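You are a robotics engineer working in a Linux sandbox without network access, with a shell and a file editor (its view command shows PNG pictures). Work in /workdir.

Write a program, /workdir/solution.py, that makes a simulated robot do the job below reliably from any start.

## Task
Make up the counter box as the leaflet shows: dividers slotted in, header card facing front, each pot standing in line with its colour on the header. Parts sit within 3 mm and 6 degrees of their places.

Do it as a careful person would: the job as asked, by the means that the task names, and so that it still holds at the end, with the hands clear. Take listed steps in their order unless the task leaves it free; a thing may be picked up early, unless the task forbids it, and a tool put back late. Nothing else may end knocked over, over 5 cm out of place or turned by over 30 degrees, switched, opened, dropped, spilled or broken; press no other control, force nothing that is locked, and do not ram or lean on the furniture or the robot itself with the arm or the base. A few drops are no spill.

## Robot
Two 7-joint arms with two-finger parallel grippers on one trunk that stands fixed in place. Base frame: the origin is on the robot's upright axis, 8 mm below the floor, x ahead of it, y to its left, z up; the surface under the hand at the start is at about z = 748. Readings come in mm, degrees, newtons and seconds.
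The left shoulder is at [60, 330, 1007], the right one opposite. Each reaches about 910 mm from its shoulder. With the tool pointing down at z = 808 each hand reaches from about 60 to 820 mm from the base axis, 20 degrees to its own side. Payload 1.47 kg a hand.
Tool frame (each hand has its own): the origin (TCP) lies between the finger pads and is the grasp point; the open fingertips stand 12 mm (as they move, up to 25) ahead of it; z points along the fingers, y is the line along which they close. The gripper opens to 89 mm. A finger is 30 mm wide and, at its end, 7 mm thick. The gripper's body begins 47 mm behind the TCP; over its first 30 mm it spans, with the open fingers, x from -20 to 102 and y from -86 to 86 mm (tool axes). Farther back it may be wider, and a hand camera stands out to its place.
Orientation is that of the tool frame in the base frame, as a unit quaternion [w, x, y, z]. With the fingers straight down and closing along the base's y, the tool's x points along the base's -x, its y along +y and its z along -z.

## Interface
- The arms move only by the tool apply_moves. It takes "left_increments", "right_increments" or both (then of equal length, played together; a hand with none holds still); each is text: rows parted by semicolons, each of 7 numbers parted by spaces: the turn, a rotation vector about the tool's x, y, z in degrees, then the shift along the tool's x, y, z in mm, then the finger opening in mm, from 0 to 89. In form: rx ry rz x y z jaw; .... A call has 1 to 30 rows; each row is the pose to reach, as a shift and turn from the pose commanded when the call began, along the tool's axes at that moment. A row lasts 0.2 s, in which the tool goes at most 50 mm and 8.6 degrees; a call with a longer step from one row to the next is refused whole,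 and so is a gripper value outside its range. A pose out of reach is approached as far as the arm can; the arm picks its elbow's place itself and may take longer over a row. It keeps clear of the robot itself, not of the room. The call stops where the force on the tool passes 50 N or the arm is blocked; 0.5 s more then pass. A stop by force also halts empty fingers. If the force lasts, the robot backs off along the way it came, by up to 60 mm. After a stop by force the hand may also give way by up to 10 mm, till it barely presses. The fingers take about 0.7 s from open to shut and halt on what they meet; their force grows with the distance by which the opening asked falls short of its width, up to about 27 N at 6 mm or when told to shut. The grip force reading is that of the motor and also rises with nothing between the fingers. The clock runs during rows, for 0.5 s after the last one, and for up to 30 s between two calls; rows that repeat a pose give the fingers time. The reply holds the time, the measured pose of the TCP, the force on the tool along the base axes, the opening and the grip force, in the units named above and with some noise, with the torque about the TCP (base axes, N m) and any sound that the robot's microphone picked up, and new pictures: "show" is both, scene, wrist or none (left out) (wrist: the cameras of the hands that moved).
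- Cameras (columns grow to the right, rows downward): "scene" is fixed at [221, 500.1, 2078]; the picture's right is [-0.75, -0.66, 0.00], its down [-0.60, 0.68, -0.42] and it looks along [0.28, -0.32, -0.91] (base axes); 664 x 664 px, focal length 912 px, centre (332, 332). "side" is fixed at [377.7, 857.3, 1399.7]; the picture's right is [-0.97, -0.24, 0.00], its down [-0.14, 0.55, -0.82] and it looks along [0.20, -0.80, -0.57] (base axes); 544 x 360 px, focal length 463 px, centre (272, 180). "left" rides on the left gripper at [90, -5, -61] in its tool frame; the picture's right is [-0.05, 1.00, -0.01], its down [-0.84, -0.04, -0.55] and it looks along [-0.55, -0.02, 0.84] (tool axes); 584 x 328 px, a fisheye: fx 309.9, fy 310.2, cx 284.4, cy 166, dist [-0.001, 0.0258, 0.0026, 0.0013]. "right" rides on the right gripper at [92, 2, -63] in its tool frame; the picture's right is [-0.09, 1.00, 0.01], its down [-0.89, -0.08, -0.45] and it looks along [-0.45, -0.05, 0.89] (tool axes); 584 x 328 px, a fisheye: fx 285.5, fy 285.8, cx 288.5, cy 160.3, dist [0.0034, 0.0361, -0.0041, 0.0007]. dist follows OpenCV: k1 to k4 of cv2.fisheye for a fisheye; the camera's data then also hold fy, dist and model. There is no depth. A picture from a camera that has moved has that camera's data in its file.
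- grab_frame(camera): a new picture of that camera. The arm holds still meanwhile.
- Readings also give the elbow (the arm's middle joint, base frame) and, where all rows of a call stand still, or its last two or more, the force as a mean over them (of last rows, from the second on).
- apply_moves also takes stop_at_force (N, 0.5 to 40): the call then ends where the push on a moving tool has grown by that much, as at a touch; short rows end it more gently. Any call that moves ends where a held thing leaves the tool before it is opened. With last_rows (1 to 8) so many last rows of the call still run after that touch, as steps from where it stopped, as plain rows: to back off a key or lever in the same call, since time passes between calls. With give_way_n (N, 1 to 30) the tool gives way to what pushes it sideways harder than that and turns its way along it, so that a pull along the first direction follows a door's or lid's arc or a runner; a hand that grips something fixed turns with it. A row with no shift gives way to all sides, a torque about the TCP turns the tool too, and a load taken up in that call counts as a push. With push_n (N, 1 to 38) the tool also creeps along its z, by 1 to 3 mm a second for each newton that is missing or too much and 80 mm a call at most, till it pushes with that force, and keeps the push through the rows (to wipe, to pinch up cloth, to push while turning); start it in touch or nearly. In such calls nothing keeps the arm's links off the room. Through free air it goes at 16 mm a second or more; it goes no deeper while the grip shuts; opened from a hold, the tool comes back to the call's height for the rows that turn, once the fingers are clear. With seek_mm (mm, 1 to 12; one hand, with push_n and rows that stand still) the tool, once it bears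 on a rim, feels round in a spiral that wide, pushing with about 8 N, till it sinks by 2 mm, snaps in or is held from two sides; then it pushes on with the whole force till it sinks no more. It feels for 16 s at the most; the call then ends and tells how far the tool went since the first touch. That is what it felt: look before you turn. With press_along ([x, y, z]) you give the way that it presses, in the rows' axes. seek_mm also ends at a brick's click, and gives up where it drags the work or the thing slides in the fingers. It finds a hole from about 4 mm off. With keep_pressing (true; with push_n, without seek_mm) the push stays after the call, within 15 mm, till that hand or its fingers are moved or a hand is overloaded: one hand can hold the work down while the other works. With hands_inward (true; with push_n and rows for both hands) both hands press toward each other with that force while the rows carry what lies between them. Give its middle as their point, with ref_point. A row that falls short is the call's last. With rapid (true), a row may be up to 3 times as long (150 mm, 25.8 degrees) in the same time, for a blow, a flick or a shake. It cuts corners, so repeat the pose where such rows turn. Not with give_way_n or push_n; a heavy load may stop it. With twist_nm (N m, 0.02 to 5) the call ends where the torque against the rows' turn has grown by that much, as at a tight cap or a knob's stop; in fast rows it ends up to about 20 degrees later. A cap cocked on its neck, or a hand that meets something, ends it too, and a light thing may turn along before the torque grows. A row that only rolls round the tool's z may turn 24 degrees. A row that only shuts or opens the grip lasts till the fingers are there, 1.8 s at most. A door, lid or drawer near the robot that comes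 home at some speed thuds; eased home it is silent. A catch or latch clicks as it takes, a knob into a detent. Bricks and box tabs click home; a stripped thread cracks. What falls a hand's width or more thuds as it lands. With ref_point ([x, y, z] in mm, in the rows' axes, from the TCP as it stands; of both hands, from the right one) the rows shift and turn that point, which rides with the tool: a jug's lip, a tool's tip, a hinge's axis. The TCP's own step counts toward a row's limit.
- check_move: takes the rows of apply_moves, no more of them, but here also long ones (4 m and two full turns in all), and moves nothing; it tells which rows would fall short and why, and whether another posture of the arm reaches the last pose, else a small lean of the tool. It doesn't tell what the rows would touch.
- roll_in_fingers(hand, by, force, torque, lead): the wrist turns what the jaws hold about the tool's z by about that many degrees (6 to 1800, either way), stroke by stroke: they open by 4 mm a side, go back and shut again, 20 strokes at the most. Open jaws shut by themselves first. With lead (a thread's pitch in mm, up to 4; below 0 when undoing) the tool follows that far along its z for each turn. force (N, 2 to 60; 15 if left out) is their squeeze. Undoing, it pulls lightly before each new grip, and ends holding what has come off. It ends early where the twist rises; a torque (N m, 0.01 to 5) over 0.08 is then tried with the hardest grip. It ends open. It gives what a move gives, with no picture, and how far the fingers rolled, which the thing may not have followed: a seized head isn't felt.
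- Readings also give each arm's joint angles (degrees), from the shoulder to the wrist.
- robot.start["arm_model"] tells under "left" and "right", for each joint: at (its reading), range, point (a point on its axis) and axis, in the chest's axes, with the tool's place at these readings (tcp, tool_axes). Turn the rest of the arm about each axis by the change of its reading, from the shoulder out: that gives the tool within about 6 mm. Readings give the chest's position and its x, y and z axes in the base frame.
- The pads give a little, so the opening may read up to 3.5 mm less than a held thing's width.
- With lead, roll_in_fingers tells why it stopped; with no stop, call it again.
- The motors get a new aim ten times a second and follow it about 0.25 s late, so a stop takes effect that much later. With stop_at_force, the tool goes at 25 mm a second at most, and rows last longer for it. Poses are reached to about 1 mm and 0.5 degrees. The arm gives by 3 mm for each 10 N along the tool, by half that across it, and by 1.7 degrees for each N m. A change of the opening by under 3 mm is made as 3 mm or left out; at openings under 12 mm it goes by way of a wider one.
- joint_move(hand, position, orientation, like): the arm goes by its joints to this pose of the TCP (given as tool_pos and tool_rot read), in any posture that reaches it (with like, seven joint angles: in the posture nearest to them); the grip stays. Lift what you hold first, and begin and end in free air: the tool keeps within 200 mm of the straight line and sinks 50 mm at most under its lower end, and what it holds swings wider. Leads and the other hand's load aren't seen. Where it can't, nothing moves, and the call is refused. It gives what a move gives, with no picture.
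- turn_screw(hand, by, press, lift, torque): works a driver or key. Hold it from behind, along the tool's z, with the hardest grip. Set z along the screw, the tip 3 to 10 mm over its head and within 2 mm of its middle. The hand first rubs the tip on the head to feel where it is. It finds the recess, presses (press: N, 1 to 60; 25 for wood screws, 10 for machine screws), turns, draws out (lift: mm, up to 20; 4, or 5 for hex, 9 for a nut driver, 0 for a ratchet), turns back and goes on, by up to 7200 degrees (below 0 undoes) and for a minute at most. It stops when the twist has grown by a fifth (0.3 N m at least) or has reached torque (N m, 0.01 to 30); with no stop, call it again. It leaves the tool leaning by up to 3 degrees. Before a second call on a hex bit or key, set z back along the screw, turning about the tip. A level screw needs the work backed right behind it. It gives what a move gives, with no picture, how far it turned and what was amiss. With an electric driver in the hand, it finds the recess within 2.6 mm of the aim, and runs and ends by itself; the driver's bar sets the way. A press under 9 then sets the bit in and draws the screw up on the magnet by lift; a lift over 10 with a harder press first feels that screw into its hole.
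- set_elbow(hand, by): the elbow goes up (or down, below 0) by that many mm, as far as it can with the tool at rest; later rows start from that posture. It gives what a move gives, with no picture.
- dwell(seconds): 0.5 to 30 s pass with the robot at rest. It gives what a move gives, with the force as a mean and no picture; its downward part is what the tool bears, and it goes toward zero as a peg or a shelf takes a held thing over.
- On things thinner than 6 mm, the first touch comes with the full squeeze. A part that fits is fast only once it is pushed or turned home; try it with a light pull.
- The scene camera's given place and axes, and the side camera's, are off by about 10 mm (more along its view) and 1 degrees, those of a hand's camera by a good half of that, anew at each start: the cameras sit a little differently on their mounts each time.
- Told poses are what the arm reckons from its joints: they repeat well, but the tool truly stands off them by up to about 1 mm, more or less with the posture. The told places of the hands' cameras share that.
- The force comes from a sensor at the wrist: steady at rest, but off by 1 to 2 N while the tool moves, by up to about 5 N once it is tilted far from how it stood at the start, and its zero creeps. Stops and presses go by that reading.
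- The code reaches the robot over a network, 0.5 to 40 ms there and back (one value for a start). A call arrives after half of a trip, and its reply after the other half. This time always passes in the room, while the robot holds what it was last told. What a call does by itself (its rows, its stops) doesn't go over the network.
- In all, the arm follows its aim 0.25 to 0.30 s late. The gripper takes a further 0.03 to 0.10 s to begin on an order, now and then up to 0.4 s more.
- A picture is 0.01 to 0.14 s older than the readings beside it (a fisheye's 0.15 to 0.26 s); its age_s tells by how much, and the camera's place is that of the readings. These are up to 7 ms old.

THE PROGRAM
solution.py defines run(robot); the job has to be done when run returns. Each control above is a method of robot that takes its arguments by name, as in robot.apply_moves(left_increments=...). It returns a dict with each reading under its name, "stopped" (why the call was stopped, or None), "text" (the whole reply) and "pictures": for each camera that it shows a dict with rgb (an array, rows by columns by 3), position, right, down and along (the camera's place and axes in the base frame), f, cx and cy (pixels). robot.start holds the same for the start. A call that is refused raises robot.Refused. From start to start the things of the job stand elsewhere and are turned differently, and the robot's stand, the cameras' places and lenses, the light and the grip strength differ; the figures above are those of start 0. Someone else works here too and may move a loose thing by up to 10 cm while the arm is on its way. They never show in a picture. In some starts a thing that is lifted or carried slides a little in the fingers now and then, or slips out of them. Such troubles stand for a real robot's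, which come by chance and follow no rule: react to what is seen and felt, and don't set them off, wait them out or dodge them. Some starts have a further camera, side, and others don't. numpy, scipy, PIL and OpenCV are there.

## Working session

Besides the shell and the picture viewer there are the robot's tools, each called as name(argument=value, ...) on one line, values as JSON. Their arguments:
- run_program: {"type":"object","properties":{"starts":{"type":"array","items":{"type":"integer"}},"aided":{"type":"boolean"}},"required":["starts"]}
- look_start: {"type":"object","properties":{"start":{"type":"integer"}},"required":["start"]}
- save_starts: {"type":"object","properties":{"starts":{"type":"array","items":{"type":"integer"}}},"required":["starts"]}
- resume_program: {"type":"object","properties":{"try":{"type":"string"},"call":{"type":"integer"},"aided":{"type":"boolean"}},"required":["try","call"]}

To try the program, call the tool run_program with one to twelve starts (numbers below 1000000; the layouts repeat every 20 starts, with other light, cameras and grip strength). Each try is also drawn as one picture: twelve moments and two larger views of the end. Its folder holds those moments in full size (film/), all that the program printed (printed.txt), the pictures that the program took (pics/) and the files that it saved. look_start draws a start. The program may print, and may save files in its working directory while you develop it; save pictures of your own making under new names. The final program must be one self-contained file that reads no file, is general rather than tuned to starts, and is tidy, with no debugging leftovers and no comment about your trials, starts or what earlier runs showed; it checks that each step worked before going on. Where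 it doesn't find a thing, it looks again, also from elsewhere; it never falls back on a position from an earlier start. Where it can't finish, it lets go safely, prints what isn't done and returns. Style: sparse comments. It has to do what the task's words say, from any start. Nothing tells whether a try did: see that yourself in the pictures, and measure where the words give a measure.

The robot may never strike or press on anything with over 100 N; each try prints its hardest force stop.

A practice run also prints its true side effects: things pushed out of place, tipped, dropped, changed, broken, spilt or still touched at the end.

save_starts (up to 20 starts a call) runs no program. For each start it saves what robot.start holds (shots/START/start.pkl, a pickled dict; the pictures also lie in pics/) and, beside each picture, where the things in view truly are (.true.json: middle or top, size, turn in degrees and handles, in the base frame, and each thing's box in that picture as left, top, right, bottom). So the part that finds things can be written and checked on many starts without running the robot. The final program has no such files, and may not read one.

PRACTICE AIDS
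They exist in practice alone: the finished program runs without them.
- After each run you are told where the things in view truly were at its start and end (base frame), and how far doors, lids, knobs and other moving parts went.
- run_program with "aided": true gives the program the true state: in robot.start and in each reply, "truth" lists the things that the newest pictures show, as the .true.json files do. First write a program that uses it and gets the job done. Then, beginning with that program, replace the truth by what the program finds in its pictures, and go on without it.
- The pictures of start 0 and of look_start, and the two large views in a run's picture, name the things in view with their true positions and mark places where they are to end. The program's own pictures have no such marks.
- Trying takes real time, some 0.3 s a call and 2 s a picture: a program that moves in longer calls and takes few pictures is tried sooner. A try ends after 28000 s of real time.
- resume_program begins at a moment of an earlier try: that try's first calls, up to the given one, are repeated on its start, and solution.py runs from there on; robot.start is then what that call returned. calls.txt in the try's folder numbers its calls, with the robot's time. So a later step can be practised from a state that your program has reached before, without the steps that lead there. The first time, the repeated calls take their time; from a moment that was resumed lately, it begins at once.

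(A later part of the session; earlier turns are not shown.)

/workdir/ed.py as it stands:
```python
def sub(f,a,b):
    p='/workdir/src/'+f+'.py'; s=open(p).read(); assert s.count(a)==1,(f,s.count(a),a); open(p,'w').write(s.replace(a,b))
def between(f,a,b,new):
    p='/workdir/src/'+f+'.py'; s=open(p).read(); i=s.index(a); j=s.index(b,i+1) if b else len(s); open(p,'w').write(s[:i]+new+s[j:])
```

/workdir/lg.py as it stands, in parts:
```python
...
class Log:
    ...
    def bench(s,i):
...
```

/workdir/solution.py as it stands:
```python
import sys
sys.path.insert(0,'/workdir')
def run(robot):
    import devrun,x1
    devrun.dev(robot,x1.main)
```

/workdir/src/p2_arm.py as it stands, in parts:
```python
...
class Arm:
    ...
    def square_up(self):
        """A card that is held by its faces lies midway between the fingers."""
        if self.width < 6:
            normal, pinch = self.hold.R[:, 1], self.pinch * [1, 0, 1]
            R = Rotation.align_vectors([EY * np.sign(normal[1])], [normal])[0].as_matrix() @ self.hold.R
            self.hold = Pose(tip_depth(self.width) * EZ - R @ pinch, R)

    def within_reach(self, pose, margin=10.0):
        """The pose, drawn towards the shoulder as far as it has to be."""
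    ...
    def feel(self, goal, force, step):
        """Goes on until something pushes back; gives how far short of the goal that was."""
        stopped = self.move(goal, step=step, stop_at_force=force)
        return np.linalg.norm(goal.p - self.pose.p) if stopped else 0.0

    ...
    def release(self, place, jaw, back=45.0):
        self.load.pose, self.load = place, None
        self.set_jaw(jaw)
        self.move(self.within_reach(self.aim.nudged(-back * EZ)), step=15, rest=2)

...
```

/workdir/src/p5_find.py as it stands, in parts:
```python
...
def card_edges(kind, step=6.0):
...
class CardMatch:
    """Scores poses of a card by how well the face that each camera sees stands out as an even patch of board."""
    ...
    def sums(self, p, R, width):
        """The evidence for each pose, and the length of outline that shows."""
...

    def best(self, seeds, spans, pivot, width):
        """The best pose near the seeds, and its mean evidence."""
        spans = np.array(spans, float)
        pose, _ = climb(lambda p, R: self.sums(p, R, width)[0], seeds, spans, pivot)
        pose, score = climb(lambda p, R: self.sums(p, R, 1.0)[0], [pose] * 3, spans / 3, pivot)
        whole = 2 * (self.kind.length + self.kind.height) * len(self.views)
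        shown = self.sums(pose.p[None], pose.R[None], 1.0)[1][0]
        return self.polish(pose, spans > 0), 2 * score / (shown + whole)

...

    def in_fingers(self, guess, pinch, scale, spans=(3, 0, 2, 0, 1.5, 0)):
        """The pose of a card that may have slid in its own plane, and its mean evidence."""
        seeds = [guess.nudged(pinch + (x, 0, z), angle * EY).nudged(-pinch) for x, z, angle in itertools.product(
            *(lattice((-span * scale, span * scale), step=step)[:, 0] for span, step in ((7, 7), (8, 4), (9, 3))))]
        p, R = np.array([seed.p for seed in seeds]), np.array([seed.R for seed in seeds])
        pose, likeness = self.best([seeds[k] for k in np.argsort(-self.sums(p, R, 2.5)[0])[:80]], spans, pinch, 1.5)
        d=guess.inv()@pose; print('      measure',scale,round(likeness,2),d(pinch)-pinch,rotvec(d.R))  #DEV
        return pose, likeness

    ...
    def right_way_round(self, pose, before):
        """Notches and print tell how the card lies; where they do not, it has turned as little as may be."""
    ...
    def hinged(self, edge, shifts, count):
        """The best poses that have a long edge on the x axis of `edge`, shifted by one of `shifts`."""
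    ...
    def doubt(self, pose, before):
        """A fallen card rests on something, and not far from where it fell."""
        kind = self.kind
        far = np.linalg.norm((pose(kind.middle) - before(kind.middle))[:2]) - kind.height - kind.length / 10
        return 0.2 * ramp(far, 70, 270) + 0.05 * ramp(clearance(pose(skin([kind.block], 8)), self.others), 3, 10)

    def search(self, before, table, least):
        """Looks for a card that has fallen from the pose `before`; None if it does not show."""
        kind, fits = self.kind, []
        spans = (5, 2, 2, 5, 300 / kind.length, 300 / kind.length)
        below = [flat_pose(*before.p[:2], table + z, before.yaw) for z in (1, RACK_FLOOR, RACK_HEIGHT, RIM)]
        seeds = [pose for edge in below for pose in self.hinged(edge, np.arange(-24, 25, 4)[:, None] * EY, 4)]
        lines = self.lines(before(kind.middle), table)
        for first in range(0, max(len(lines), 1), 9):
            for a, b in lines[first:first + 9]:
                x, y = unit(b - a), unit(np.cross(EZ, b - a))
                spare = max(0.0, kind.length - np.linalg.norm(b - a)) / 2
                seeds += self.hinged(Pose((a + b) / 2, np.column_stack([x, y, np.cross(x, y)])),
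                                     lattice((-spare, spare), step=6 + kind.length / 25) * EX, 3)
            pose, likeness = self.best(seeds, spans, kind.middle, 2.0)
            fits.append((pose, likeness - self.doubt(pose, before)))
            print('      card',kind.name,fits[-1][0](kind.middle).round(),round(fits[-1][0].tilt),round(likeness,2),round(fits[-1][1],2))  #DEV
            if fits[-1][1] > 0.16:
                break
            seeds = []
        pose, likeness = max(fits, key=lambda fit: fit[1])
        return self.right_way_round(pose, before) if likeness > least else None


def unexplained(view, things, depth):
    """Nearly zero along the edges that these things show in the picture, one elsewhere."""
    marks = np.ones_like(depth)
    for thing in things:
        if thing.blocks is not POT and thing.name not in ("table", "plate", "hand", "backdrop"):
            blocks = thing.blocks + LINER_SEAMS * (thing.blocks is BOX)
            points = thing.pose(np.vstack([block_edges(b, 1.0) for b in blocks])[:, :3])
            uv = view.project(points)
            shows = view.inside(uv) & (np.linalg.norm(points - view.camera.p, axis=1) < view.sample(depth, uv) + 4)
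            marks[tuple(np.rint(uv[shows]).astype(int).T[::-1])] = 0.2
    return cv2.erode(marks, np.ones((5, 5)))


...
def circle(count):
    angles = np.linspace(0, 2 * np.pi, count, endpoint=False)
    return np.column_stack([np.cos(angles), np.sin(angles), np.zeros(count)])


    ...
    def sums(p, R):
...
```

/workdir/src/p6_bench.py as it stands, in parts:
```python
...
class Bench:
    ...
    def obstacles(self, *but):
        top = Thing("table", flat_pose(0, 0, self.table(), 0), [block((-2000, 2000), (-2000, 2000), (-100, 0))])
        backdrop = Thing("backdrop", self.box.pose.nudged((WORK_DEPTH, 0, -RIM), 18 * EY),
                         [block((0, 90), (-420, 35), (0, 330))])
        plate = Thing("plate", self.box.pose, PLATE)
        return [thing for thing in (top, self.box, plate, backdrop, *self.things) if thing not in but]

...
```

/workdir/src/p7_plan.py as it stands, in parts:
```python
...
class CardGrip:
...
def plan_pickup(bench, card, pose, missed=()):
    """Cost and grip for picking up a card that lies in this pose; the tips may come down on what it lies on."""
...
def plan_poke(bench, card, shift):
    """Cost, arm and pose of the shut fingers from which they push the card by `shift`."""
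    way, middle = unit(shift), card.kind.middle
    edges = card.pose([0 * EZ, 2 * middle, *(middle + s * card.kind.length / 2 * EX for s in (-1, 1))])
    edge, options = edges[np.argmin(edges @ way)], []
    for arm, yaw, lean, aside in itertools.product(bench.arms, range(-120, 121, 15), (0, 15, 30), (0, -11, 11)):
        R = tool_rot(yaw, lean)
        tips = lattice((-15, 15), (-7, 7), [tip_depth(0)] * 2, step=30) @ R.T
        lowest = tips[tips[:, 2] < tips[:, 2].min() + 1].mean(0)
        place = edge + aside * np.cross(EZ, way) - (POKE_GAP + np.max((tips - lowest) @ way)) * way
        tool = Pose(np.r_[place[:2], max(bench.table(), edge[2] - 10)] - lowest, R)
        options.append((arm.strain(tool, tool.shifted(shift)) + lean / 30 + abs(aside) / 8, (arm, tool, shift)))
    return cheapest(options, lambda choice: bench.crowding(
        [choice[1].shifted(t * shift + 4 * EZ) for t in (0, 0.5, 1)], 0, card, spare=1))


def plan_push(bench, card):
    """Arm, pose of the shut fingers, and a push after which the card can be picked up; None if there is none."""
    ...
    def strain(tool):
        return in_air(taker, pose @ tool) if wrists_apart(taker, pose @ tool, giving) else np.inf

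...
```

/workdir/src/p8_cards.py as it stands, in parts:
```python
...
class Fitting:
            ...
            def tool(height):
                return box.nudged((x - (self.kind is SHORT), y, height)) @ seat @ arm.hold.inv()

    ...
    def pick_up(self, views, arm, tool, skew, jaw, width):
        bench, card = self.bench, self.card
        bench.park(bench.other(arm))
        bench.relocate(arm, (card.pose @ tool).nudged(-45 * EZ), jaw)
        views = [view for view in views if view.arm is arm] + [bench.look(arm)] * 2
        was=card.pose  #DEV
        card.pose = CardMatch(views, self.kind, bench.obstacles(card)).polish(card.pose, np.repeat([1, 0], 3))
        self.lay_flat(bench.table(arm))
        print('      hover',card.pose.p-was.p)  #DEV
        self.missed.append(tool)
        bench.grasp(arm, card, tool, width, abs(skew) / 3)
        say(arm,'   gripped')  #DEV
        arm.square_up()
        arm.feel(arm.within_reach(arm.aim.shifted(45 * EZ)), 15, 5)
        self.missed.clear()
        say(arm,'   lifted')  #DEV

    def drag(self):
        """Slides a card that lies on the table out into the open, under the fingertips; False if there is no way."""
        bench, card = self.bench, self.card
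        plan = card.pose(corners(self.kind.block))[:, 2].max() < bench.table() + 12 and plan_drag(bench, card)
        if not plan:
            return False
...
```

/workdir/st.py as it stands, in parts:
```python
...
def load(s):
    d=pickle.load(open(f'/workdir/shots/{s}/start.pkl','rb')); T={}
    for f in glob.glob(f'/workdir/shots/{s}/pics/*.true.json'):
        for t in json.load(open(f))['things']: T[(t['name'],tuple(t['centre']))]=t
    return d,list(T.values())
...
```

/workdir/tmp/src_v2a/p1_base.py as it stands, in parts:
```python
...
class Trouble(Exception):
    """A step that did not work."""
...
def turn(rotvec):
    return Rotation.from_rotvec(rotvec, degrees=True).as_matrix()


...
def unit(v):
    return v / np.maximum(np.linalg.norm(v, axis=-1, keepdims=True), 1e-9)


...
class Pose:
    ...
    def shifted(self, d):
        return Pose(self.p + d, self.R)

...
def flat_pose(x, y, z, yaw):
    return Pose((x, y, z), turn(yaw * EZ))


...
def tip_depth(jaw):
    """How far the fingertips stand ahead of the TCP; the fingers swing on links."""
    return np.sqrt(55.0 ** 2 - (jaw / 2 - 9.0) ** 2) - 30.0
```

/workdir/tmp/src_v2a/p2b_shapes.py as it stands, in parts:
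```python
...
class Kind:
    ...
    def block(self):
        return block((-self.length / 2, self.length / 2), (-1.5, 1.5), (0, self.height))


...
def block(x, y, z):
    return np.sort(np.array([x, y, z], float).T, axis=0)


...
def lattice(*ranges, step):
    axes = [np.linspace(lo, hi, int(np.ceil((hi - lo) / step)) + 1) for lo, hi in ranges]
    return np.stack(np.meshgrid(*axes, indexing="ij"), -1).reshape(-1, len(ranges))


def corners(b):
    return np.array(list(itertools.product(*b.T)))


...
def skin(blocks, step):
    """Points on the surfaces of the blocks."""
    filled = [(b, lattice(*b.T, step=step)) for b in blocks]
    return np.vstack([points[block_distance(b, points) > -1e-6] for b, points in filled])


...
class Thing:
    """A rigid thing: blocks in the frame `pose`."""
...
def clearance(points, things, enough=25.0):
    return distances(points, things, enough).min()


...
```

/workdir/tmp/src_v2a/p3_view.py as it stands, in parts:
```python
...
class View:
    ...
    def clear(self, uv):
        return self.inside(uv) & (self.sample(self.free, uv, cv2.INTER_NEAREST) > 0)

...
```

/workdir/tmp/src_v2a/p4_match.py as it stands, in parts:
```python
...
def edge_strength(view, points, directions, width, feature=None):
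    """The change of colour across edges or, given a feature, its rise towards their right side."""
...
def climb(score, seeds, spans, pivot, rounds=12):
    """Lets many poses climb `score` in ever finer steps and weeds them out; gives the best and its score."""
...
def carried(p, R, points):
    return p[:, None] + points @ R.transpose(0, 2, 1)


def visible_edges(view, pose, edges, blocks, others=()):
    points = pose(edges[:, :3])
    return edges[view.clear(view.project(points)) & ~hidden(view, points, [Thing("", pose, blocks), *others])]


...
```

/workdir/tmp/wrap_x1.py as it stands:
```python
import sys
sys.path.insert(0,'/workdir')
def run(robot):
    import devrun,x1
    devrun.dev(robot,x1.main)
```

```bash
cd /workdir && python - <<'E'
import pickle,numpy as np,itertools
D=pickle.load(open('tmp/t48_0.pkl','rb'))+pickle.load(open('tmp/t48_1.pkl','rb'))
for a,w in itertools.product((0,.2,.35,.5),(0,.1,.2,.3)):
    m=[];ts=[];fs=[]
    for run,i,k,r in D:
        s=(1-a)*r[:,1]+a*r[:,2]-r[:,3]+w*(np.minimum(r[:,4],.55)-.45)
        ok=r[:,0]<5; bad=r[:,0]>25
        if not ok.any(): continue
        m.append(s[ok].max()-s[bad].max()); ts.append(s[ok].max()); fs.append(s[bad].max())
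    print(a,w,np.sort(m)[:6].round(2),'true',np.sort(ts)[:7].round(2),'false',np.sort(fs)[-7:].round(2))
E
```

```text
0 0 [-0.04 -0.02  0.01  0.01  0.03  0.04] true [0.01 0.02 0.05 0.07 0.09 0.1  0.11] false [0.07 0.08 0.09 0.11 0.11 0.13 0.14]
0 0.1 [-0.04 -0.02  0.02  0.03  0.03  0.04] true [0.01 0.02 0.06 0.08 0.09 0.11 0.11] false [0.06 0.06 0.1  0.1  0.11 0.13 0.14]
0 0.2 [-0.05 -0.02  0.02  0.03  0.05  0.05] true [0.01 0.03 0.06 0.08 0.09 0.11 0.12] false [0.06 0.07 0.1  0.1  0.11 0.14 0.14]
0 0.3 [-0.05 -0.02  0.02  0.04  0.05  0.06] true [0.01 0.03 0.07 0.08 0.09 0.11 0.12] false [0.07 0.08 0.1  0.11 0.12 0.14 0.15]
0.2 0 [-0.04  0.01  0.01  0.03  0.03  0.03] true [0.01 0.01 0.04 0.06 0.08 0.08 0.08] false [0.06 0.06 0.07 0.08 0.09 0.13 0.13]
0.2 0.1 [-0.04  0.01  0.03  0.03  0.03  0.04] true [0.   0.02 0.05 0.07 0.08 0.08 0.08] false [0.05 0.06 0.06 0.08 0.09 0.13 0.13]
0.2 0.2 [-0.04  0.    0.03  0.04  0.04  0.05] true [0.   0.02 0.06 0.07 0.08 0.08 0.09] false [0.05 0.07 0.07 0.09 0.09 0.13 0.14]
0.2 0.3 [-0.05  0.    0.04  0.04  0.04  0.06] true [0.   0.03 0.07 0.07 0.08 0.09 0.09] false [0.05 0.07 0.07 0.08 0.09 0.14 0.14]
0.35 0 [-0.04  0.    0.01  0.02  0.03  0.03] true [0.   0.01 0.04 0.04 0.06 0.06 0.07] false [0.05 0.05 0.06 0.06 0.08 0.13 0.13]
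0.35 0.1 [-0.04  0.01  0.02  0.03  0.03  0.03] true [0.   0.01 0.05 0.05 0.06 0.06 0.08] false [0.05 0.05 0.06 0.07 0.08 0.12 0.13]
0.35 0.2 [-0.04  0.02  0.03  0.03  0.04  0.05] true [-0.    0.02  0.05  0.06  0.06  0.06  0.08] false [0.04 0.04 0.07 0.07 0.08 0.13 0.13]
0.35 0.3 [-0.05  0.02  0.03  0.03  0.05  0.06] true [-0.    0.02  0.05  0.06  0.06  0.07  0.08] false [0.04 0.04 0.07 0.07 0.07 0.14 0.14]
0.5 0 [-0.04 -0.03  0.01  0.01  0.03  0.03] true [-0.    0.01  0.01  0.04  0.04  0.05  0.06] false [0.05 0.05 0.05 0.06 0.07 0.12 0.13]
0.5 0.1 [-0.04 -0.02  0.01  0.03  0.04  0.04] true [-0.    0.01  0.01  0.04  0.05  0.05  0.07] false [0.04 0.05 0.05 0.06 0.07 0.12 0.13]
0.5 0.2 [-0.04 -0.01  0.02  0.04  0.04  0.05] true [-0.01  0.01  0.01  0.04  0.06  0.06  0.08] false [0.04 0.04 0.05 0.06 0.06 0.13 0.13]
0.5 0.3 [-0.04 -0.    0.02  0.04  0.05  0.06] true [-0.01  0.01  0.02  0.04  0.06  0.06  0.08] false [0.03 0.04 0.05 0.06 0.07 0.13 0.13]
```

```bash
cd /workdir && python - <<'E'
from ed import *
f='p5_find'
between(f,'    def best(self, seeds','    def in_fingers(','''    def likeness(self, pose):
        agreed, shown = self.sums(pose.p[None], pose.R[None], 1.0)
        return 2 * agreed[0] / (shown[0] + 2 * (self.kind.length + self.kind.height) * len(self.views))

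    def best(self, seeds, spans, pivot, width):
        """The best pose near the seeds, its mean evidence, and how sharp its edges are."""
        spans = np.array(spans, float)
        pose, _ = climb(lambda p, R: self.sums(p, R, width)[0], seeds, spans, pivot)
        pose, _ = climb(lambda p, R: self.sums(p, R, 1.0)[0], [pose] * 3, spans / 3, pivot)
        polished, sharpness = self.polish(pose, spans > 0)
        return polished, self.likeness(pose), sharpness

    def polish(self, pose, free):
        kind, edges = self.kind, card_edges(self.kind, self.kind.length / 28)
        seen = [(view, visible_edges(view, pose, edges, [kind.block], self.others)) for view in self.views]

        def sharpness(p, R):
            return sum((edge_strength(view, carried(p, R, rows[:, :3]), carried(0 * p, R, rows[:, 3:]), 1.0).sum(1)
                        for view, rows in seen if len(rows)), np.zeros(len(p)))

        spans = free * np.array([0.7, 0.7, 0.7, 1.5, 80 / kind.length, 80 / kind.length])
        pose, total = climb(sharpness, [pose], spans, kind.middle)
        return pose, total / max(1, sum(len(rows) for _, rows in seen))

''')
sub(f,'''        pose, likeness = self.best([seeds[k] for k in np.argsort(-self.sums(p, R, 2.5)[0])[:80]], spans, pinch, 1.5)
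''','''        pose, likeness, _ = self.best([seeds[k] for k in np.argsort(-self.sums(p, R, 2.5)[0])[:80]], spans, pinch, 1.5)
''')
between(f,'    def search(self, before','def unexplained','''    def leads(self, before, table):
        """Groups of poses to start from: right below where the card fell, then along the lines that show."""
        kind = self.kind
        below = [flat_pose(*before.p[:2], table + z, before.yaw) for z in (1, RACK_FLOOR, RACK_HEIGHT, RIM)]
        yield [pose for edge in below for pose in self.hinged(edge, np.arange(-24, 25, 4)[:, None] * EY, 4)]
        lines = self.lines(before(kind.middle), table)
        for first in range(0, len(lines), 3):
            seeds = []
            for a, b in lines[first:first + 3]:
                x, y = unit(b - a), unit(np.cross(EZ, b - a))
                spare = max(0.0, kind.length - np.linalg.norm(b - a)) / 2
                seeds += self.hinged(Pose((a + b) / 2, np.column_stack([x, y, np.cross(x, y)])),
                                     lattice((-spare, spare), step=6 + kind.length / 25) * EX, 3)
            yield seeds

    def search(self, before, table, least):
        """Looks for a card that has fallen from the pose `before`; None if it does not show."""
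        kind, found, most = self.kind, None, least
        spans = (5, 2, 2, 5, 300 / kind.length, 300 / kind.length)
        for count, seeds in enumerate(self.leads(before, table)):
            pose, likeness, sharpness = self.best(seeds, spans, kind.middle, 2.0)
            worth = (3 * likeness + self.likeness(pose)) / 4 + (sharpness - 0.45) / 5 - self.doubt(pose, before)
            print('      card',kind.name,pose(kind.middle).round(),round(pose.tilt),round(likeness,2),round(worth,2))  #DEV
            if worth > most and likeness > 0:
                found, most = pose, worth
            if most > 0.21 - count / 100:
                break
        return found and self.right_way_round(found, before)


''')
sub('p8_cards','''        card.pose = CardMatch(views, self.kind, bench.obstacles(card)).polish(card.pose, np.repeat([1, 0], 3))
''','''        card.pose, _ = CardMatch(views, self.kind, bench.obstacles(card)).polish(card.pose, np.repeat([1, 0], 3))
''')
E
sed -i 's/(sharpness - 0.45) \/ 5 - self.doubt/min(sharpness - 0.45, 0.1) \/ 5 - self.doubt/' src/p5_find.py; grep -n "polish" src/*.py | cut -c1-140
grep -n "rescue\|TROUBLE\|TRUE new\|gripped\|lifted\|grasp short" runs/029_start164/out.txt | head -30 | cut -c1-200
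```

```text
src/p5_find.py:144:        polished, sharpness = self.polish(pose, spans > 0)
src/p5_find.py:145:        return polished, self.likeness(pose), sharpness
src/p5_find.py:147:    def polish(self, pose, free):
src/p8_cards.py:279:        card.pose, _ = CardMatch(views, self.kind, bench.obstacles(card)).polish(card.pose, np.repeat([1, 0], 3))
30:TROUBLE test drop
32:   TRUE new long divider [ 694. -128.  757.] yaw 82.0 tilt 12 [737.0, 778.0] in box [ 80. -23. -30.]
57:   rescue: card at [567. -78. 768.] 87 10
59:   rescue plan left tips [-27.   1.  24.] z [-0.1  -0.28 -0.96] (15, 21, 3)
62:   gripped l t 240.3 F [-6.1, 1.9, 5.0] gap 8.0 slack 85 [18, 47, 23, 82, -1, 47, -58] 
63:   lifted l t 242.7 F [-0.6, -1.2, -0.3] gap 6.7 slack 79 [18, 44, 24, 80, 0, 53, -57] 
67:   TRUE new long divider [ 689. -128.  752.] yaw 85.0 tilt 45 [737.0, 767.0] in box [ 75. -23. -35.]
71:TROUBLE the long divider is not seen in the hand
78:TROUBLE the long divider is not seen in the hand
85:TROUBLE the long divider is not seen in the hand
92:TROUBLE the long divider is not seen in the hand
99:TROUBLE the long divider is not seen in the hand
106:TROUBLE the long divider is not seen in the hand
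113:TROUBLE the long divider is not seen in the hand
```

```bash
cd /workdir && grep -h "lifted\|gripped" runs/02[2-9]_*/out.txt | awk '{for(i=1;i<=NF;i++) if($i=="gap") g=$(i+1); if($1=="gripped") a=g; else print a, g, $6,$7,$8}' | awk '$2<10' | sort -k2 -n | tail -12; grep -h "drawn" runs/02[2-9]_*/out.txt | awk '{for(i=1;i<=NF;i++) if($i=="gap") print $(i+1)}' | sort -n | uniq -c
```

```text
2.9 2.9 [0.1, -0.1, -0.4]
2.9 2.9 [0.1, 0.2, -0.6]
2.9 2.9 [0.5, 0.6, -0.7]
2.9 2.9 [0.6, -0.8, -0.3]
7.2 2.9 [-4.5, -0.8, 12.6]
3.6 3.2 [0.0, 0.4, -0.2]
7.5 3.2 [0.3, -0.3, -0.1]
11.6 3.6 [-1.8, 4.3, 4.0]
10.9 4.1 [0.5, 0.5, 1.6]
9.1 4.2 [-0.6, -4.9, 1.4]
8.8 6.5 [-0.9, -3.1, -0.2]
8.0 6.7 [-0.6, -1.2, -0.3]
      6 2.6
     79 2.7
     26 2.8
     42 2.9
      1 3.1
      1 3.3
```

```bash
cd /workdir && python - <<'E'
from ed import *
sub('p8_cards','''        arm.square_up()
        arm.feel(arm.within_reach(arm.aim.shifted(45 * EZ)), 15, 5)
        self.missed.clear()
        say(arm,'   lifted')  #DEV
''','''        arm.square_up()
        low = arm.aim
        arm.feel(arm.within_reach(low.shifted(45 * EZ)), 15, 5)
        say(arm,'   lifted')  #DEV
        if arm.gap > width + 2.5:
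            arm.feel(low, 5, 3)
            arm.release(card.pose, jaw)
            raise Trouble(f"the fingers had more than the {card.name}")
        self.missed.clear()
''')
sub('p7_plan','''    edge, options = edges[np.argmin(edges @ way)], []
''','''    edge, points, options = edges[np.argmin(edges @ way)], card.pose(skin(card.blocks, 4)), []
''')
sub('p7_plan','''        options.append((arm.strain(tool, tool.shifted(shift)) + lean / 30 + abs(aside) / 8, (arm, tool, shift)))
''','''        reach = block((-13, 13), (-5, 5), (0, tip_depth(0) - 1))
        if clearance(points, [Thing("tips", tool.shifted(2 * POKE_GAP * way), [reach])], 1) < 0:
            options.append((arm.strain(tool, tool.shifted(shift)) + lean / 30 + abs(aside) / 8, (arm, tool, shift)))
''')
E
cat t37.py | head -40; grep -n "rescue\|TROUBLE\|TRUE new" runs/029_start163/out.txt | head -8 | cut -c1-200
```

```text
"""pickup, drag and push plans at logged card rescues"""
from lg import *
for run in sys.argv[1:]:
    L=Log(run); last=None
    for i in range(17,len(L)):
        for n,p,R in L.L[i]['things']:
            if n in KINDS and Pose(p,R).tilt>8 and not L.L[i]['hold'] and (last is None or np.linalg.norm(p-last)>4) and any(t['name']==n and np.linalg.norm(Pose(p,R)(KINDS[n].middle)-t['centre'])<4 for t in L.L[i]['truth']):
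                last=p; b=L.bench(i)[0]; c=[t for t in b.things if np.allclose(t.pose.p,p)][0]; t0=time.time()
                cost,g=plan_pickup(b,c,c.pose); t1=time.time(); top=c.pose(corners(c.kind.block))[:,2].max()-b.table()
                q=top<12 and plan_drag(b,c)
                print(run,i,n,b.box.pose.inv()(c.pose(c.kind.middle)).round(),round(c.pose.tilt),'top',round(top,1),'pick',round(cost,1),g and (g[0].name,g[1](24*EZ).round(),g[2:]),'drag',q and (q[0].name,q[1].p.round(),round(tool_yaw(q[1].R)),q[2][::2,:2].round().tolist(),round(plan_pickup(b,c,c.pose.shifted(q[2][-1]))[0],1)),'%.1f %.1f s'%(t1-t0,time.time()-t1))
30:TROUBLE test drop
32:   TRUE new long divider [716.  -4. 763.] yaw 84.0 tilt 23 [745.0, 781.0] in box [ 78.   9. -31.]
54:   rescue: card at [717.  -4. 762.] 84 23
56:   rescue push right [ 719.83 -156.73  779.75] [ 4.15 39.78  0.  ]
66:   rescue: card at [717.  -4. 763.] 84 23
68:   rescue push right [ 719.77 -156.58  780.42] [ 4.19 39.78  0.  ]
78:   rescue: card at [717.  -4. 762.] 84 23
80:   rescue push right [ 719.85 -156.82  780.23] [ 4.18 39.78  0.  ]
```

```bash
cd /workdir && cat > t49.py <<'E'
"""pickup / push plans for synthetic poses of a long divider leaning on the box's walls"""
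from lg import *
run=sys.argv[1]; L=Log(run)
for i in range(30,len(L)):
    c=[(n,p,R) for n,p,R in L.L[i]['things'] if n=='long divider' and Pose(p,R).tilt>8 and not L.L[i]['hold']]
    if c: break
b=L.bench(i)[0]; c=[t for t in b.things if t.name=='long divider'][0]; B=b.box.pose
print(B.inv()(c.pose(corners(LONG.block))).round(1))
print([(t.name,B.inv()(t.pose.p).round().tolist()) for t in b.things])
t0=time.time(); print(plan_pickup(b,c,c.pose)[0]); q=plan_push(b,c); print(q and (q[0].name,B.inv()(q[1](tip_depth(0)*EZ)),q[1].R,q[2]),time.time()-t0)
for way in circle(4)@turn(c.pose.yaw*EZ).T:
  for far in (20,40,60): print(way.round(1),far,plan_poke(b,c,far*way)[0],plan_pickup(b,c,c.pose.shifted(far*way))[0])
E
python t49.py 029_start163
```

```text
[[ 84.1 -85.7 -48.6]
 [ 69.5 -85.2 -13.6]
 [ 81.3 -85.6 -49.8]
 [ 66.7 -85.1 -14.7]
 [ 92.9 183.1 -48.6]
 [ 78.3 183.6 -13.5]
 [ 90.2 183.2 -49.8]
 [ 75.6 183.7 -14.7]]
[('rack', [184.0, 231.0, -42.0]), ('header card', [184.0, 231.0, -42.0]), ('rack', [121.0, -261.0, -42.0]), ('short divider', [129.0, -315.0, -42.0]), ('short divider', [123.0, -279.0, -42.0]), ('short divider', [118.0, -243.0, -42.0]), ('short divider', [113.0, -208.0, -42.0]), ('rack', [117.0, 10.0, -42.0]), ('long divider', [87.0, 49.0, -49.0]), ('red pot', [31.0, 282.0, -48.0]), ('red pot', [13.0, -197.0, -48.0]), ('gold pot', [-120.0, -92.0, -48.0]), ('gold pot', [-135.0, 255.0, -48.0]), ('green pot', [100.0, 314.0, -48.0]), ('green pot', [-68.0, 236.0, -48.0]), ('blue pot', [26.0, 212.0, -48.0]), ('blue pot', [17.0, -306.0, -48.0]), ('purple pot', [-105.0, -190.0, -48.0]), ('purple pot', [96.0, 232.0, -48.0])]
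2.228421504543027
('right', array([  85.79, -103.05,  -41.68]), array([[ 0.97, -0.26,  0.  ],
       [-0.26, -0.97,  0.  ],
       [ 0.  ,  0.  , -1.  ]]), array([ 2.08, 19.89,  0.  ])) 2.69982647895813
[0.1 1.  0. ] 20 3.8763435528469055 1.9023819570600176
[0.1 1.  0. ] 40 inf 1.9353680004421627
[0.1 1.  0. ] 60 inf 2.1640187788433733
[-1.   0.1  0. ] 20 inf 2.268631685644873
[-1.   0.1  0. ] 40 inf 2.213266574212891
[-1.   0.1  0. ] 60 inf 0.18472457516421925
[-0.1 -1.   0. ] 20 2.953898767042027 6.579680963279406
[-0.1 -1.   0. ] 40 inf inf
[-0.1 -1.   0. ] 60 inf 14.589436100136552
[ 1.  -0.1  0. ] 20 inf 2.2352692839360824
[ 1.  -0.1  0. ] 40 inf 2.125881326203592
[ 1.  -0.1  0. ] 60 inf 1.7993257814421684
```

```bash
cd /workdir && sed -i 's/^print(B.inv()(c.pose(corners/c.pose=c.pose.shifted(-40*c.pose.R[:,0]*np.sign(c.pose.R[1,0])); print(B.inv()(c.pose(corners/; /^print(\[(t.name/d' t49.py && python t49.py 029_start163
```

```text
[[  82.7 -125.7  -48.6]
 [  68.1 -125.2  -13.6]
 [  80.  -125.6  -49.8]
 [  65.4 -125.1  -14.7]
 [  91.6  143.2  -48.6]
 [  77.   143.6  -13.5]
 [  88.8  143.3  -49.8]
 [  74.3  143.7  -14.7]]
inf
('right', array([  84.5 , -142.27,  -41.68]), array([[ 1.,  0.,  0.],
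       [ 0., -1.,  0.],
       [ 0.,  0., -1.]]), array([ 4.15, 39.78,  0.  ])) 3.9218196868896484
[0.1 1.  0. ] 20 2.971553147269418 6.579680964107591
[0.1 1.  0. ] 40 3.3350217824651907 2.2284215053717253
[0.1 1.  0. ] 60 3.894654716885295 1.9023819578898473
[-1.   0.1  0. ] 20 inf 5.0758044948922585
[-1.   0.1  0. ] 40 inf 2.718946553044445
[-1.   0.1  0. ] 60 inf 0.18472457516421925
[-0.1 -1.   0. ] 20 1.6055975121828738 14.589435992942285
[-0.1 -1.   0. ] 40 2.202433396522328 8.546989388739375
[-0.1 -1.   0. ] 60 2.6948951160685644 4.678131530803753
[ 1.  -0.1  0. ] 20 inf 3.8087748481971238
[ 1.  -0.1  0. ] 40 inf 2.509417387741039
[ 1.  -0.1  0. ] 60 inf 1.6248764447493138
```

```bash
cd /workdir && python t46.py none 0 1 '029_start164' '025_start141' '023_start133' && cat tmp/x1.json && cp tmp/wrap_x1.py solution.py && df -h /workdir | tail -1
```

```text
023_start133 30 long  BAD 16 177 7 0.06 [0.06, 0.04, 0.06, 0.06, 0.06, -0.01, -0.01, 0.06, -0.16, 0.02, -0.1, 0.01, -0.14] 16 s
025_start141 43 short OK  2 0 0 0.14 [0.13, 0.12, 0.14, -0.04, 0.12, -0.08, -0.06, -0.04] 9 s
029_start164 30 long  OK  0 12 12 0.07 [0.07, 0.07, 0.06, 0.06, 0.03, -0.02, 0.05, 0.01, 0.04, 0.06, -0.02, -0.01, 0.01] 16 s
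{"plan": {"long": [1], "header": [1], "far": 0.3, "push": 0}, "skip": []}/dev/vda        252G  8.2G   73G  11% /
```

run_program(starts=[161,162,163,164,165,168,169,170], aided=true)

```text
start 161: the program ran to its end; ended at 1764 s after 1182 calls; force stops 0; side effects: none; picture: runs/030_start161/film.png
truly, at the start (base frame, mm): long divider middle [748.0, 15.0, 764.0], turned 91.0 degrees; short divider middle [736.0, -184.0, 764.0], turned -170.0 degrees; short divider middle [742.0, -219.0, 764.0], turned -170.0 degrees; short divider middle [748.0, -255.0, 764.0], turned -170.0 degrees; short divider middle [755.0, -290.0, 764.0], turned -170.0 degrees; header card middle [822.0, 204.0, 808.0], turned -94.0 degrees; red bolt pot middle [673.0, 315.0, 768.0], turned -84.0 degrees; red bolt pot middle [645.0, -209.0, 768.0], turned -58.0 degrees; gold bolt pot middle [466.0, -109.0, 768.0], turned -26.0 degrees; gold bolt pot middle [603.0, 310.0, 768.0], turned 32.0 degrees; green bolt pot middle [460.0, 97.0, 768.0], turned 8.0 degrees; green bolt pot middle [741.0, 281.0, 768.0], turned -42.0 degrees; blue bolt pot middle [654.0, -304.0, 768.0], turned 103.0 degrees; blue bolt pot middle [558.0, 238.0, 768.0], turned 180.0 degrees; purple bolt pot middle [731.0, 205.0, 768.0], turned -174.0 degrees; purple bolt pot middle [542.0, -271.0, 768.0], turned -163.0 degrees
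truly, at the end (base frame, mm): long divider middle [625.0, 3.0, 765.0], turned 88.0 degrees; short divider middle [627.0, 83.0, 765.0], turned 178.0 degrees; short divider middle [626.0, 30.0, 765.0], turned 178.0 degrees; short divider middle [624.0, -24.0, 765.0], turned 178.0 degrees; short divider middle [622.0, -76.0, 765.0], turned 178.0 degrees; header card middle [755.0, 183.0, 759.0], turned -67.0 degrees; red bolt pot middle [495.0, 7.0, 769.0], turned -69.0 degrees; red bolt pot middle [602.0, 109.0, 775.0], turned -88.0 degrees; gold bolt pot middle [653.0, 55.0, 775.0], turned -27.0 degrees; gold bolt pot middle [601.0, 57.0, 775.0], turned 32.0 degrees; green bolt pot middle [652.0, 2.0, 775.0], turned -52.0 degrees; green bolt pot middle [599.0, 4.0, 775.0], turned -27.0 degrees; blue bolt pot middle [596.0, -50.0, 775.0], turned 73.0 degrees; blue bolt pot middle [650.0, -50.0, 775.0], turned 179.0 degrees; purple bolt pot middle [648.0, -103.0, 775.0], turned 127.0 degrees; purple bolt pot middle [595.0, -102.0, 775.0], turned -88.0 degrees
END ok BAD long 0.4 short 0.8 head 201.0/95deg pot 148.4 pots 10

start 162: the program ran to its end; ended at 1428 s after 924 calls; force stops 0; side effects: none; picture: runs/030_start162/film.png
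truly, at the start (base frame, mm): long divider middle [806.0, 73.0, 772.0], turned 89.0 degrees; short divider middle [762.0, -208.0, 772.0], turned -176.0 degrees; short divider middle [764.0, -244.0, 772.0], turned -176.0 degrees; short divider middle [767.0, -280.0, 772.0], turned -176.0 degrees; short divider middle [770.0, -316.0, 772.0], turned -176.0 degrees; header card middle [916.0, 147.0, 816.0], turned -118.0 degrees; red bolt pot middle [666.0, 276.0, 776.0], turned -100.0 degrees; red bolt pot middle [655.0, -193.0, 776.0], turned -42.0 degrees; gold bolt pot middle [499.0, -145.0, 776.0], turned -91.0 degrees; gold bolt pot middle [513.0, 296.0, 776.0], turned 36.0 degrees; green bolt pot middle [494.0, 163.0, 776.0], turned 27.0 degrees; green bolt pot middle [731.0, 341.0, 776.0], turned -66.0 degrees; blue bolt pot middle [552.0, -187.0, 776.0], turned 99.0 degrees; blue bolt pot middle [598.0, 240.0, 776.0], turned 155.0 degrees; purple bolt pot middle [745.0, 211.0, 776.0], turned -60.0 degrees; purple bolt pot middle [467.0, -224.0, 776.0], turned -86.0 degrees
truly, at the end (base frame, mm): long divider middle [645.0, 10.0, 773.0], turned -91.0 degrees; short divider middle [645.0, 89.0, 773.0], turned 179.0 degrees; short divider middle [645.0, 37.0, 773.0], turned 179.0 degrees; short divider middle [644.0, -17.0, 773.0], turned 179.0 degrees; short divider middle [644.0, -70.0, 773.0], turned 179.0 degrees; header card middle [705.0, 10.0, 816.0], turned -91.0 degrees; red bolt pot middle [619.0, 116.0, 783.0], turned -144.0 degrees; red bolt pot middle [674.0, 115.0, 783.0], turned 48.0 degrees; gold bolt pot middle [672.0, 61.0, 783.0], turned -31.0 degrees; gold bolt pot middle [619.0, 64.0, 783.0], turned 6.0 degrees; green bolt pot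 middle [671.0, 10.0, 783.0], turned 87.0 degrees; green bolt pot middle [618.0, 9.0, 783.0], turned -111.0 degrees; blue bolt pot middle [671.0, -44.0, 783.0], turned 100.0 degrees; blue bolt pot middle [617.0, -43.0, 783.0], turned 126.0 degrees; purple bolt pot middle [616.0, -97.0, 783.0], turned -105.0 degrees; purple bolt pot middle [670.0, -97.0, 783.0], turned -26.0 degrees
END ok GOOD long 0.6 short 0.8 head 1.0 pot 2.3 pots 10

start 163: the program ran to its end; ended at 1065 s after 697 calls; force stops 0; side effects: none; picture: runs/030_start163/film.png
truly, at the start (base frame, mm): long divider middle [754.0, -6.0, 770.0], turned 79.0 degrees; short divider middle [735.0, -224.0, 770.0], turned -175.0 degrees; short divider middle [737.0, -259.0, 770.0], turned -175.0 degrees; short divider middle [740.0, -295.0, 770.0], turned -175.0 degrees; short divider middle [743.0, -331.0, 770.0], turned -175.0 degrees; header card middle [839.0, 210.0, 813.0], turned -99.0 degrees; red bolt pot middle [689.0, 271.0, 774.0], turned -88.0 degrees; red bolt pot middle [636.0, -206.0, 774.0], turned -42.0 degrees; gold bolt pot middle [511.0, -91.0, 774.0], turned -30.0 degrees; gold bolt pot middle [520.0, 258.0, 774.0], turned 4.0 degrees; green bolt pot middle [586.0, 233.0, 774.0], turned 38.0 degrees; green bolt pot middle [758.0, 299.0, 774.0], turned 102.0 degrees; blue bolt pot middle [633.0, -315.0, 774.0], turned 147.0 degrees; blue bolt pot middle [678.0, 202.0, 774.0], turned 166.0 degrees; purple bolt pot middle [750.0, 218.0, 774.0], turned 132.0 degrees; purple bolt pot middle [518.0, -190.0, 774.0], turned -91.0 degrees
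truly, at the end (base frame, mm): long divider middle [638.0, -7.0, 771.0], turned 86.0 degrees; short divider middle [643.0, 72.0, 771.0], turned 176.0 degrees; short divider middle [640.0, 20.0, 771.0], turned 176.0 degrees; short divider middle [635.0, -33.0, 771.0], turned 176.0 degrees; short divider middle [631.0, -86.0, 771.0], turned 176.0 degrees; header card middle [698.0, -11.0, 814.0], turned -94.0 degrees; red bolt pot middle [619.0, 100.0, 781.0], turned -133.0 degrees; red bolt pot middle [672.0, 97.0, 781.0], turned 18.0 degrees; gold bolt pot middle [667.0, 45.0, 781.0], turned -16.0 degrees; gold bolt pot middle [615.0, 48.0, 781.0], turned -56.0 degrees; green bolt pot middle [664.0, -8.0, 781.0], turned -22.0 degrees; green bolt pot middle [612.0, -5.0, 781.0], turned 57.0 degrees; blue bolt pot middle [660.0, -61.0, 781.0], turned 147.0 degrees; blue bolt pot middle [608.0, -58.0, 781.0], turned 166.0 degrees; purple bolt pot middle [603.0, -112.0, 781.0], turned 41.0 degrees; purple bolt pot middle [657.0, -115.0, 781.0], turned -31.0 degrees
END ok GOOD long 0.8 short 0.8 head 1.1 pot 1.7 pots 10

start 164: the program ran to its end; ended at 1529 s after 1018 calls; force stops 0; side effects: none; picture: runs/030_start164/film.png
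truly, at the start (base frame, mm): long divider middle [737.0, -149.0, 762.0], turned 75.0 degrees; short divider middle [742.0, -341.0, 762.0], turned 166.0 degrees; short divider middle [733.0, -375.0, 762.0], turned 166.0 degrees; short divider middle [724.0, -410.0, 762.0], turned 166.0 degrees; short divider middle [715.0, -445.0, 762.0], turned 166.0 degrees; header card middle [860.0, 37.0, 806.0], turned -70.0 degrees; red bolt pot middle [663.0, 178.0, 766.0], turned -92.0 degrees; red bolt pot middle [631.0, -318.0, 766.0], turned -76.0 degrees; gold bolt pot middle [425.0, -259.0, 766.0], turned -33.0 degrees; gold bolt pot middle [592.0, 200.0, 766.0], turned 47.0 degrees; green bolt pot middle [464.0, 73.0, 766.0], turned 135.0 degrees; green bolt pot middle [738.0, 197.0, 766.0], turned 88.0 degrees; blue bolt pot middle [622.0, -385.0, 766.0], turned 134.0 degrees; blue bolt pot middle [578.0, 120.0, 766.0], turned 139.0 degrees; purple bolt pot middle [752.0, 62.0, 766.0], turned -167.0 degrees; purple bolt pot middle [516.0, -384.0, 766.0], turned -113.0 degrees
truly, at the end (base frame, mm): long divider middle [615.0, -101.0, 763.0], turned 87.0 degrees; short divider middle [620.0, -21.0, 763.0], turned 177.0 degrees; short divider middle [617.0, -74.0, 763.0], turned 177.0 degrees; short divider middle [614.0, -127.0, 763.0], turned 177.0 degrees; short divider middle [611.0, -180.0, 763.0], turned 177.0 degrees; header card middle [778.0, 23.0, 758.0], turned -66.0 degrees; red bolt pot middle [595.0, 7.0, 773.0], turned -137.0 degrees; red bolt pot middle [491.0, 7.0, 766.0], turned -62.0 degrees; gold bolt pot middle [645.0, -49.0, 773.0], turned -34.0 degrees; gold bolt pot middle [592.0, -46.0, 773.0], turned 32.0 degrees; green bolt pot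 middle [642.0, -103.0, 773.0], turned -166.0 degrees; green bolt pot middle [589.0, -99.0, 773.0], turned 28.0 degrees; blue bolt pot middle [585.0, -152.0, 773.0], turned 133.0 degrees; blue bolt pot middle [638.0, -154.0, 773.0], turned 139.0 degrees; purple bolt pot middle [583.0, -205.0, 773.0], turned -137.0 degrees; purple bolt pot middle [635.0, -208.0, 773.0], turned -53.0 degrees
END ok BAD long 0.7 short 0.1 head 170.2/96deg pot 104.3 pots 10

start 165: the program ran to its end; ended at 986 s after 634 calls; force stops 0; side effects: none; picture: runs/030_start165/film.png
truly, at the start (base frame, mm): long divider middle [717.0, 37.0, 772.0], turned 109.0 degrees; short divider middle [753.0, -156.0, 772.0], turned 175.0 degrees; short divider middle [750.0, -192.0, 772.0], turned 175.0 degrees; short divider middle [747.0, -228.0, 772.0], turned 175.0 degrees; short divider middle [744.0, -264.0, 772.0], turned 175.0 degrees; header card middle [742.0, 229.0, 815.0], turned -77.0 degrees; red bolt pot middle [594.0, 326.0, 776.0], turned -99.0 degrees; red bolt pot middle [618.0, -179.0, 776.0], turned 117.0 degrees; gold bolt pot middle [419.0, -79.0, 776.0], turned -3.0 degrees; gold bolt pot middle [413.0, 260.0, 776.0], turned 2.0 degrees; green bolt pot middle [451.0, 97.0, 776.0], turned 84.0 degrees; green bolt pot middle [662.0, 303.0, 776.0], turned 121.0 degrees; blue bolt pot middle [635.0, -242.0, 776.0], turned 130.0 degrees; blue bolt pot middle [559.0, 265.0, 776.0], turned -170.0 degrees; purple bolt pot middle [667.0, 247.0, 776.0], turned -163.0 degrees; purple bolt pot middle [520.0, -200.0, 776.0], turned -126.0 degrees
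truly, at the end (base frame, mm): long divider middle [585.0, 23.0, 773.0], turned 94.0 degrees; short divider middle [580.0, 103.0, 773.0], turned -177.0 degrees; short divider middle [584.0, 50.0, 773.0], turned -177.0 degrees; short divider middle [587.0, -3.0, 773.0], turned -176.0 degrees; short divider middle [590.0, -56.0, 773.0], turned -176.0 degrees; header card middle [645.0, 28.0, 816.0], turned -86.0 degrees; red bolt pot middle [552.0, 128.0, 783.0], turned -144.0 degrees; red bolt pot middle [605.0, 131.0, 783.0], turned 177.0 degrees; gold bolt pot middle [608.0, 77.0, 783.0], turned -3.0 degrees; gold bolt pot middle [555.0, 75.0, 783.0], turned 2.0 degrees; green bolt pot middle [612.0, 25.0, 783.0], turned 144.0 degrees; green bolt pot middle [559.0, 23.0, 783.0], turned 62.0 degrees; blue bolt pot middle [616.0, -28.0, 783.0], turned 175.0 degrees; blue bolt pot middle [563.0, -30.0, 783.0], turned 160.0 degrees; purple bolt pot middle [566.0, -86.0, 783.0], turned 152.0 degrees; purple bolt pot middle [619.0, -81.0, 783.0], turned 174.0 degrees
END ok GOOD long 0.6 short 0.4 head 0.9 pot 2.1 pots 10

start 168: the program ran to its end; ended at 1274 s after 861 calls; force stops 0; side effects: none; picture: runs/030_start168/film.png
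truly, at the start (base frame, mm): long divider middle [762.0, -84.0, 771.0], turned 84.0 degrees; short divider middle [742.0, -258.0, 771.0], turned 171.0 degrees; short divider middle [736.0, -294.0, 771.0], turned -8.0 degrees; short divider middle [731.0, -329.0, 771.0], turned 171.0 degrees; short divider middle [726.0, -365.0, 771.0], turned 171.0 degrees; header card middle [823.0, 199.0, 815.0], turned -99.0 degrees; red bolt pot middle [671.0, 258.0, 775.0], turned -95.0 degrees; red bolt pot middle [635.0, -235.0, 775.0], turned -55.0 degrees; gold bolt pot middle [484.0, -118.0, 775.0], turned -38.0 degrees; gold bolt pot middle [470.0, 182.0, 775.0], turned -12.0 degrees; green bolt pot middle [565.0, 200.0, 775.0], turned 83.0 degrees; green bolt pot middle [742.0, 240.0, 775.0], turned 96.0 degrees; blue bolt pot middle [606.0, -322.0, 775.0], turned 143.0 degrees; blue bolt pot middle [670.0, 177.0, 775.0], turned 169.0 degrees; purple bolt pot middle [747.0, 118.0, 775.0], turned -158.0 degrees; purple bolt pot middle [482.0, -295.0, 775.0], turned -95.0 degrees
truly, at the end (base frame, mm): long divider middle [616.0, -29.0, 772.0], turned -95.0 degrees; short divider middle [623.0, 50.0, 772.0], turned 174.0 degrees; short divider middle [619.0, -3.0, 772.0], turned -6.0 degrees; short divider middle [614.0, -55.0, 772.0], turned 175.0 degrees; short divider middle [609.0, -108.0, 772.0], turned 175.0 degrees; header card middle [676.0, -34.0, 816.0], turned -95.0 degrees; red bolt pot middle [600.0, 80.0, 782.0], turned -139.0 degrees; red bolt pot middle [653.0, 74.0, 782.0], turned 5.0 degrees; gold bolt pot middle [647.0, 21.0, 782.0], turned -23.0 degrees; gold bolt pot middle [595.0, 27.0, 782.0], turned -13.0 degrees; green bolt pot middle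 [643.0, -31.0, 782.0], turned 112.0 degrees; green bolt pot middle [589.0, -25.0, 782.0], turned 9.0 degrees; blue bolt pot middle [637.0, -84.0, 782.0], turned 143.0 degrees; blue bolt pot middle [585.0, -79.0, 782.0], turned 169.0 degrees; purple bolt pot middle [579.0, -133.0, 782.0], turned -143.0 degrees; purple bolt pot middle [632.0, -137.0, 782.0], turned -36.0 degrees
END ok GOOD long 0.2 short 0.6 head 0.6 pot 1.9 pots 10

start 169: the program ran to its end; ended at 938 s after 637 calls; force stops 0; side effects: none; picture: runs/030_start169/film.png
truly, at the start (base frame, mm): long divider middle [748.0, 0.0, 772.0], turned 100.0 degrees; short divider middle [771.0, -226.0, 772.0], turned -179.0 degrees; short divider middle [772.0, -262.0, 772.0], turned -178.0 degrees; short divider middle [773.0, -298.0, 772.0], turned -178.0 degrees; short divider middle [775.0, -334.0, 772.0], turned -178.0 degrees; header card middle [784.0, 182.0, 816.0], turned -80.0 degrees; red bolt pot middle [622.0, 265.0, 776.0], turned -63.0 degrees; red bolt pot middle [679.0, -225.0, 776.0], turned -27.0 degrees; gold bolt pot middle [483.0, -234.0, 776.0], turned -30.0 degrees; gold bolt pot middle [488.0, 138.0, 776.0], turned -7.0 degrees; green bolt pot middle [491.0, 28.0, 776.0], turned 96.0 degrees; green bolt pot middle [713.0, 287.0, 776.0], turned 52.0 degrees; blue bolt pot middle [660.0, -359.0, 776.0], turned 170.0 degrees; blue bolt pot middle [589.0, 206.0, 776.0], turned -166.0 degrees; purple bolt pot middle [682.0, 213.0, 776.0], turned -150.0 degrees; purple bolt pot middle [466.0, -293.0, 776.0], turned -97.0 degrees
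truly, at the end (base frame, mm): long divider middle [621.0, -33.0, 773.0], turned -87.0 degrees; short divider middle [616.0, 46.0, 773.0], turned -177.0 degrees; short divider middle [619.0, -7.0, 773.0], turned -177.0 degrees; short divider middle [622.0, -60.0, 773.0], turned -177.0 degrees; short divider middle [625.0, -112.0, 773.0], turned -177.0 degrees; header card middle [681.0, -30.0, 817.0], turned -87.0 degrees; red bolt pot middle [588.0, 71.0, 783.0], turned -108.0 degrees; red bolt pot middle [642.0, 75.0, 783.0], turned 33.0 degrees; gold bolt pot middle [591.0, 18.0, 783.0], turned -75.0 degrees; gold bolt pot middle [644.0, 21.0, 783.0], turned -6.0 degrees; green bolt pot middle [647.0, -31.0, 783.0], turned 156.0 degrees; green bolt pot middle [595.0, -35.0, 783.0], turned -8.0 degrees; blue bolt pot middle [651.0, -86.0, 783.0], turned 170.0 degrees; blue bolt pot middle [597.0, -87.0, 783.0], turned 179.0 degrees; purple bolt pot middle [601.0, -142.0, 783.0], turned -59.0 degrees; purple bolt pot middle [653.0, -137.0, 783.0], turned -157.0 degrees
END ok GOOD long 0.6 short 0.6 head 0.8 pot 1.7 pots 10

start 170: the program ran to its end; ended at 971 s after 644 calls; force stops 0; side effects: none; picture: runs/030_start170/film.png
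truly, at the start (base frame, mm): long divider middle [739.0, -147.0, 773.0], turned 78.0 degrees; short divider middle [703.0, -343.0, 773.0], turned -178.0 degrees; short divider middle [704.0, -379.0, 773.0], turned -178.0 degrees; short divider middle [705.0, -415.0, 773.0], turned -178.0 degrees; short divider middle [706.0, -451.0, 773.0], turned -178.0 degrees; header card middle [838.0, 69.0, 816.0], turned -90.0 degrees; red bolt pot middle [684.0, 167.0, 777.0], turned -99.0 degrees; red bolt pot middle [612.0, -341.0, 777.0], turned -80.0 degrees; gold bolt pot middle [460.0, -322.0, 777.0], turned -74.0 degrees; gold bolt pot middle [527.0, 116.0, 777.0], turned -9.0 degrees; green bolt pot middle [510.0, 36.0, 777.0], turned -77.0 degrees; green bolt pot middle [752.0, 127.0, 777.0], turned 96.0 degrees; blue bolt pot middle [609.0, -411.0, 777.0], turned 110.0 degrees; blue bolt pot middle [623.0, 90.0, 777.0], turned 136.0 degrees; purple bolt pot middle [760.0, 58.0, 777.0], turned 175.0 degrees; purple bolt pot middle [535.0, -394.0, 777.0], turned -145.0 degrees
truly, at the end (base frame, mm): long divider middle [614.0, -138.0, 774.0], turned -99.0 degrees; short divider middle [628.0, -60.0, 774.0], turned 170.0 degrees; short divider middle [618.0, -112.0, 774.0], turned 171.0 degrees; short divider middle [610.0, -165.0, 774.0], turned 171.0 degrees; short divider middle [602.0, -217.0, 774.0], turned 171.0 degrees; header card middle [675.0, -148.0, 817.0], turned -99.0 degrees; red bolt pot middle [605.0, -29.0, 784.0], turned -159.0 degrees; red bolt pot middle [658.0, -38.0, 784.0], turned -34.0 degrees; gold bolt pot middle [597.0, -82.0, 784.0], turned -89.0 degrees; gold bolt pot middle [650.0, -90.0, 784.0], turned -8.0 degrees; green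 bolt pot middle [641.0, -143.0, 784.0], turned -31.0 degrees; green bolt pot middle [588.0, -133.0, 784.0], turned 6.0 degrees; blue bolt pot middle [632.0, -196.0, 784.0], turned 109.0 degrees; blue bolt pot middle [579.0, -187.0, 784.0], turned 121.0 degrees; purple bolt pot middle [572.0, -238.0, 784.0], turned 85.0 degrees; purple bolt pot middle [624.0, -247.0, 784.0], turned -100.0 degrees
END ok GOOD long 0.7 short 0.9 head 1.4 pot 1.3 pots 10
```

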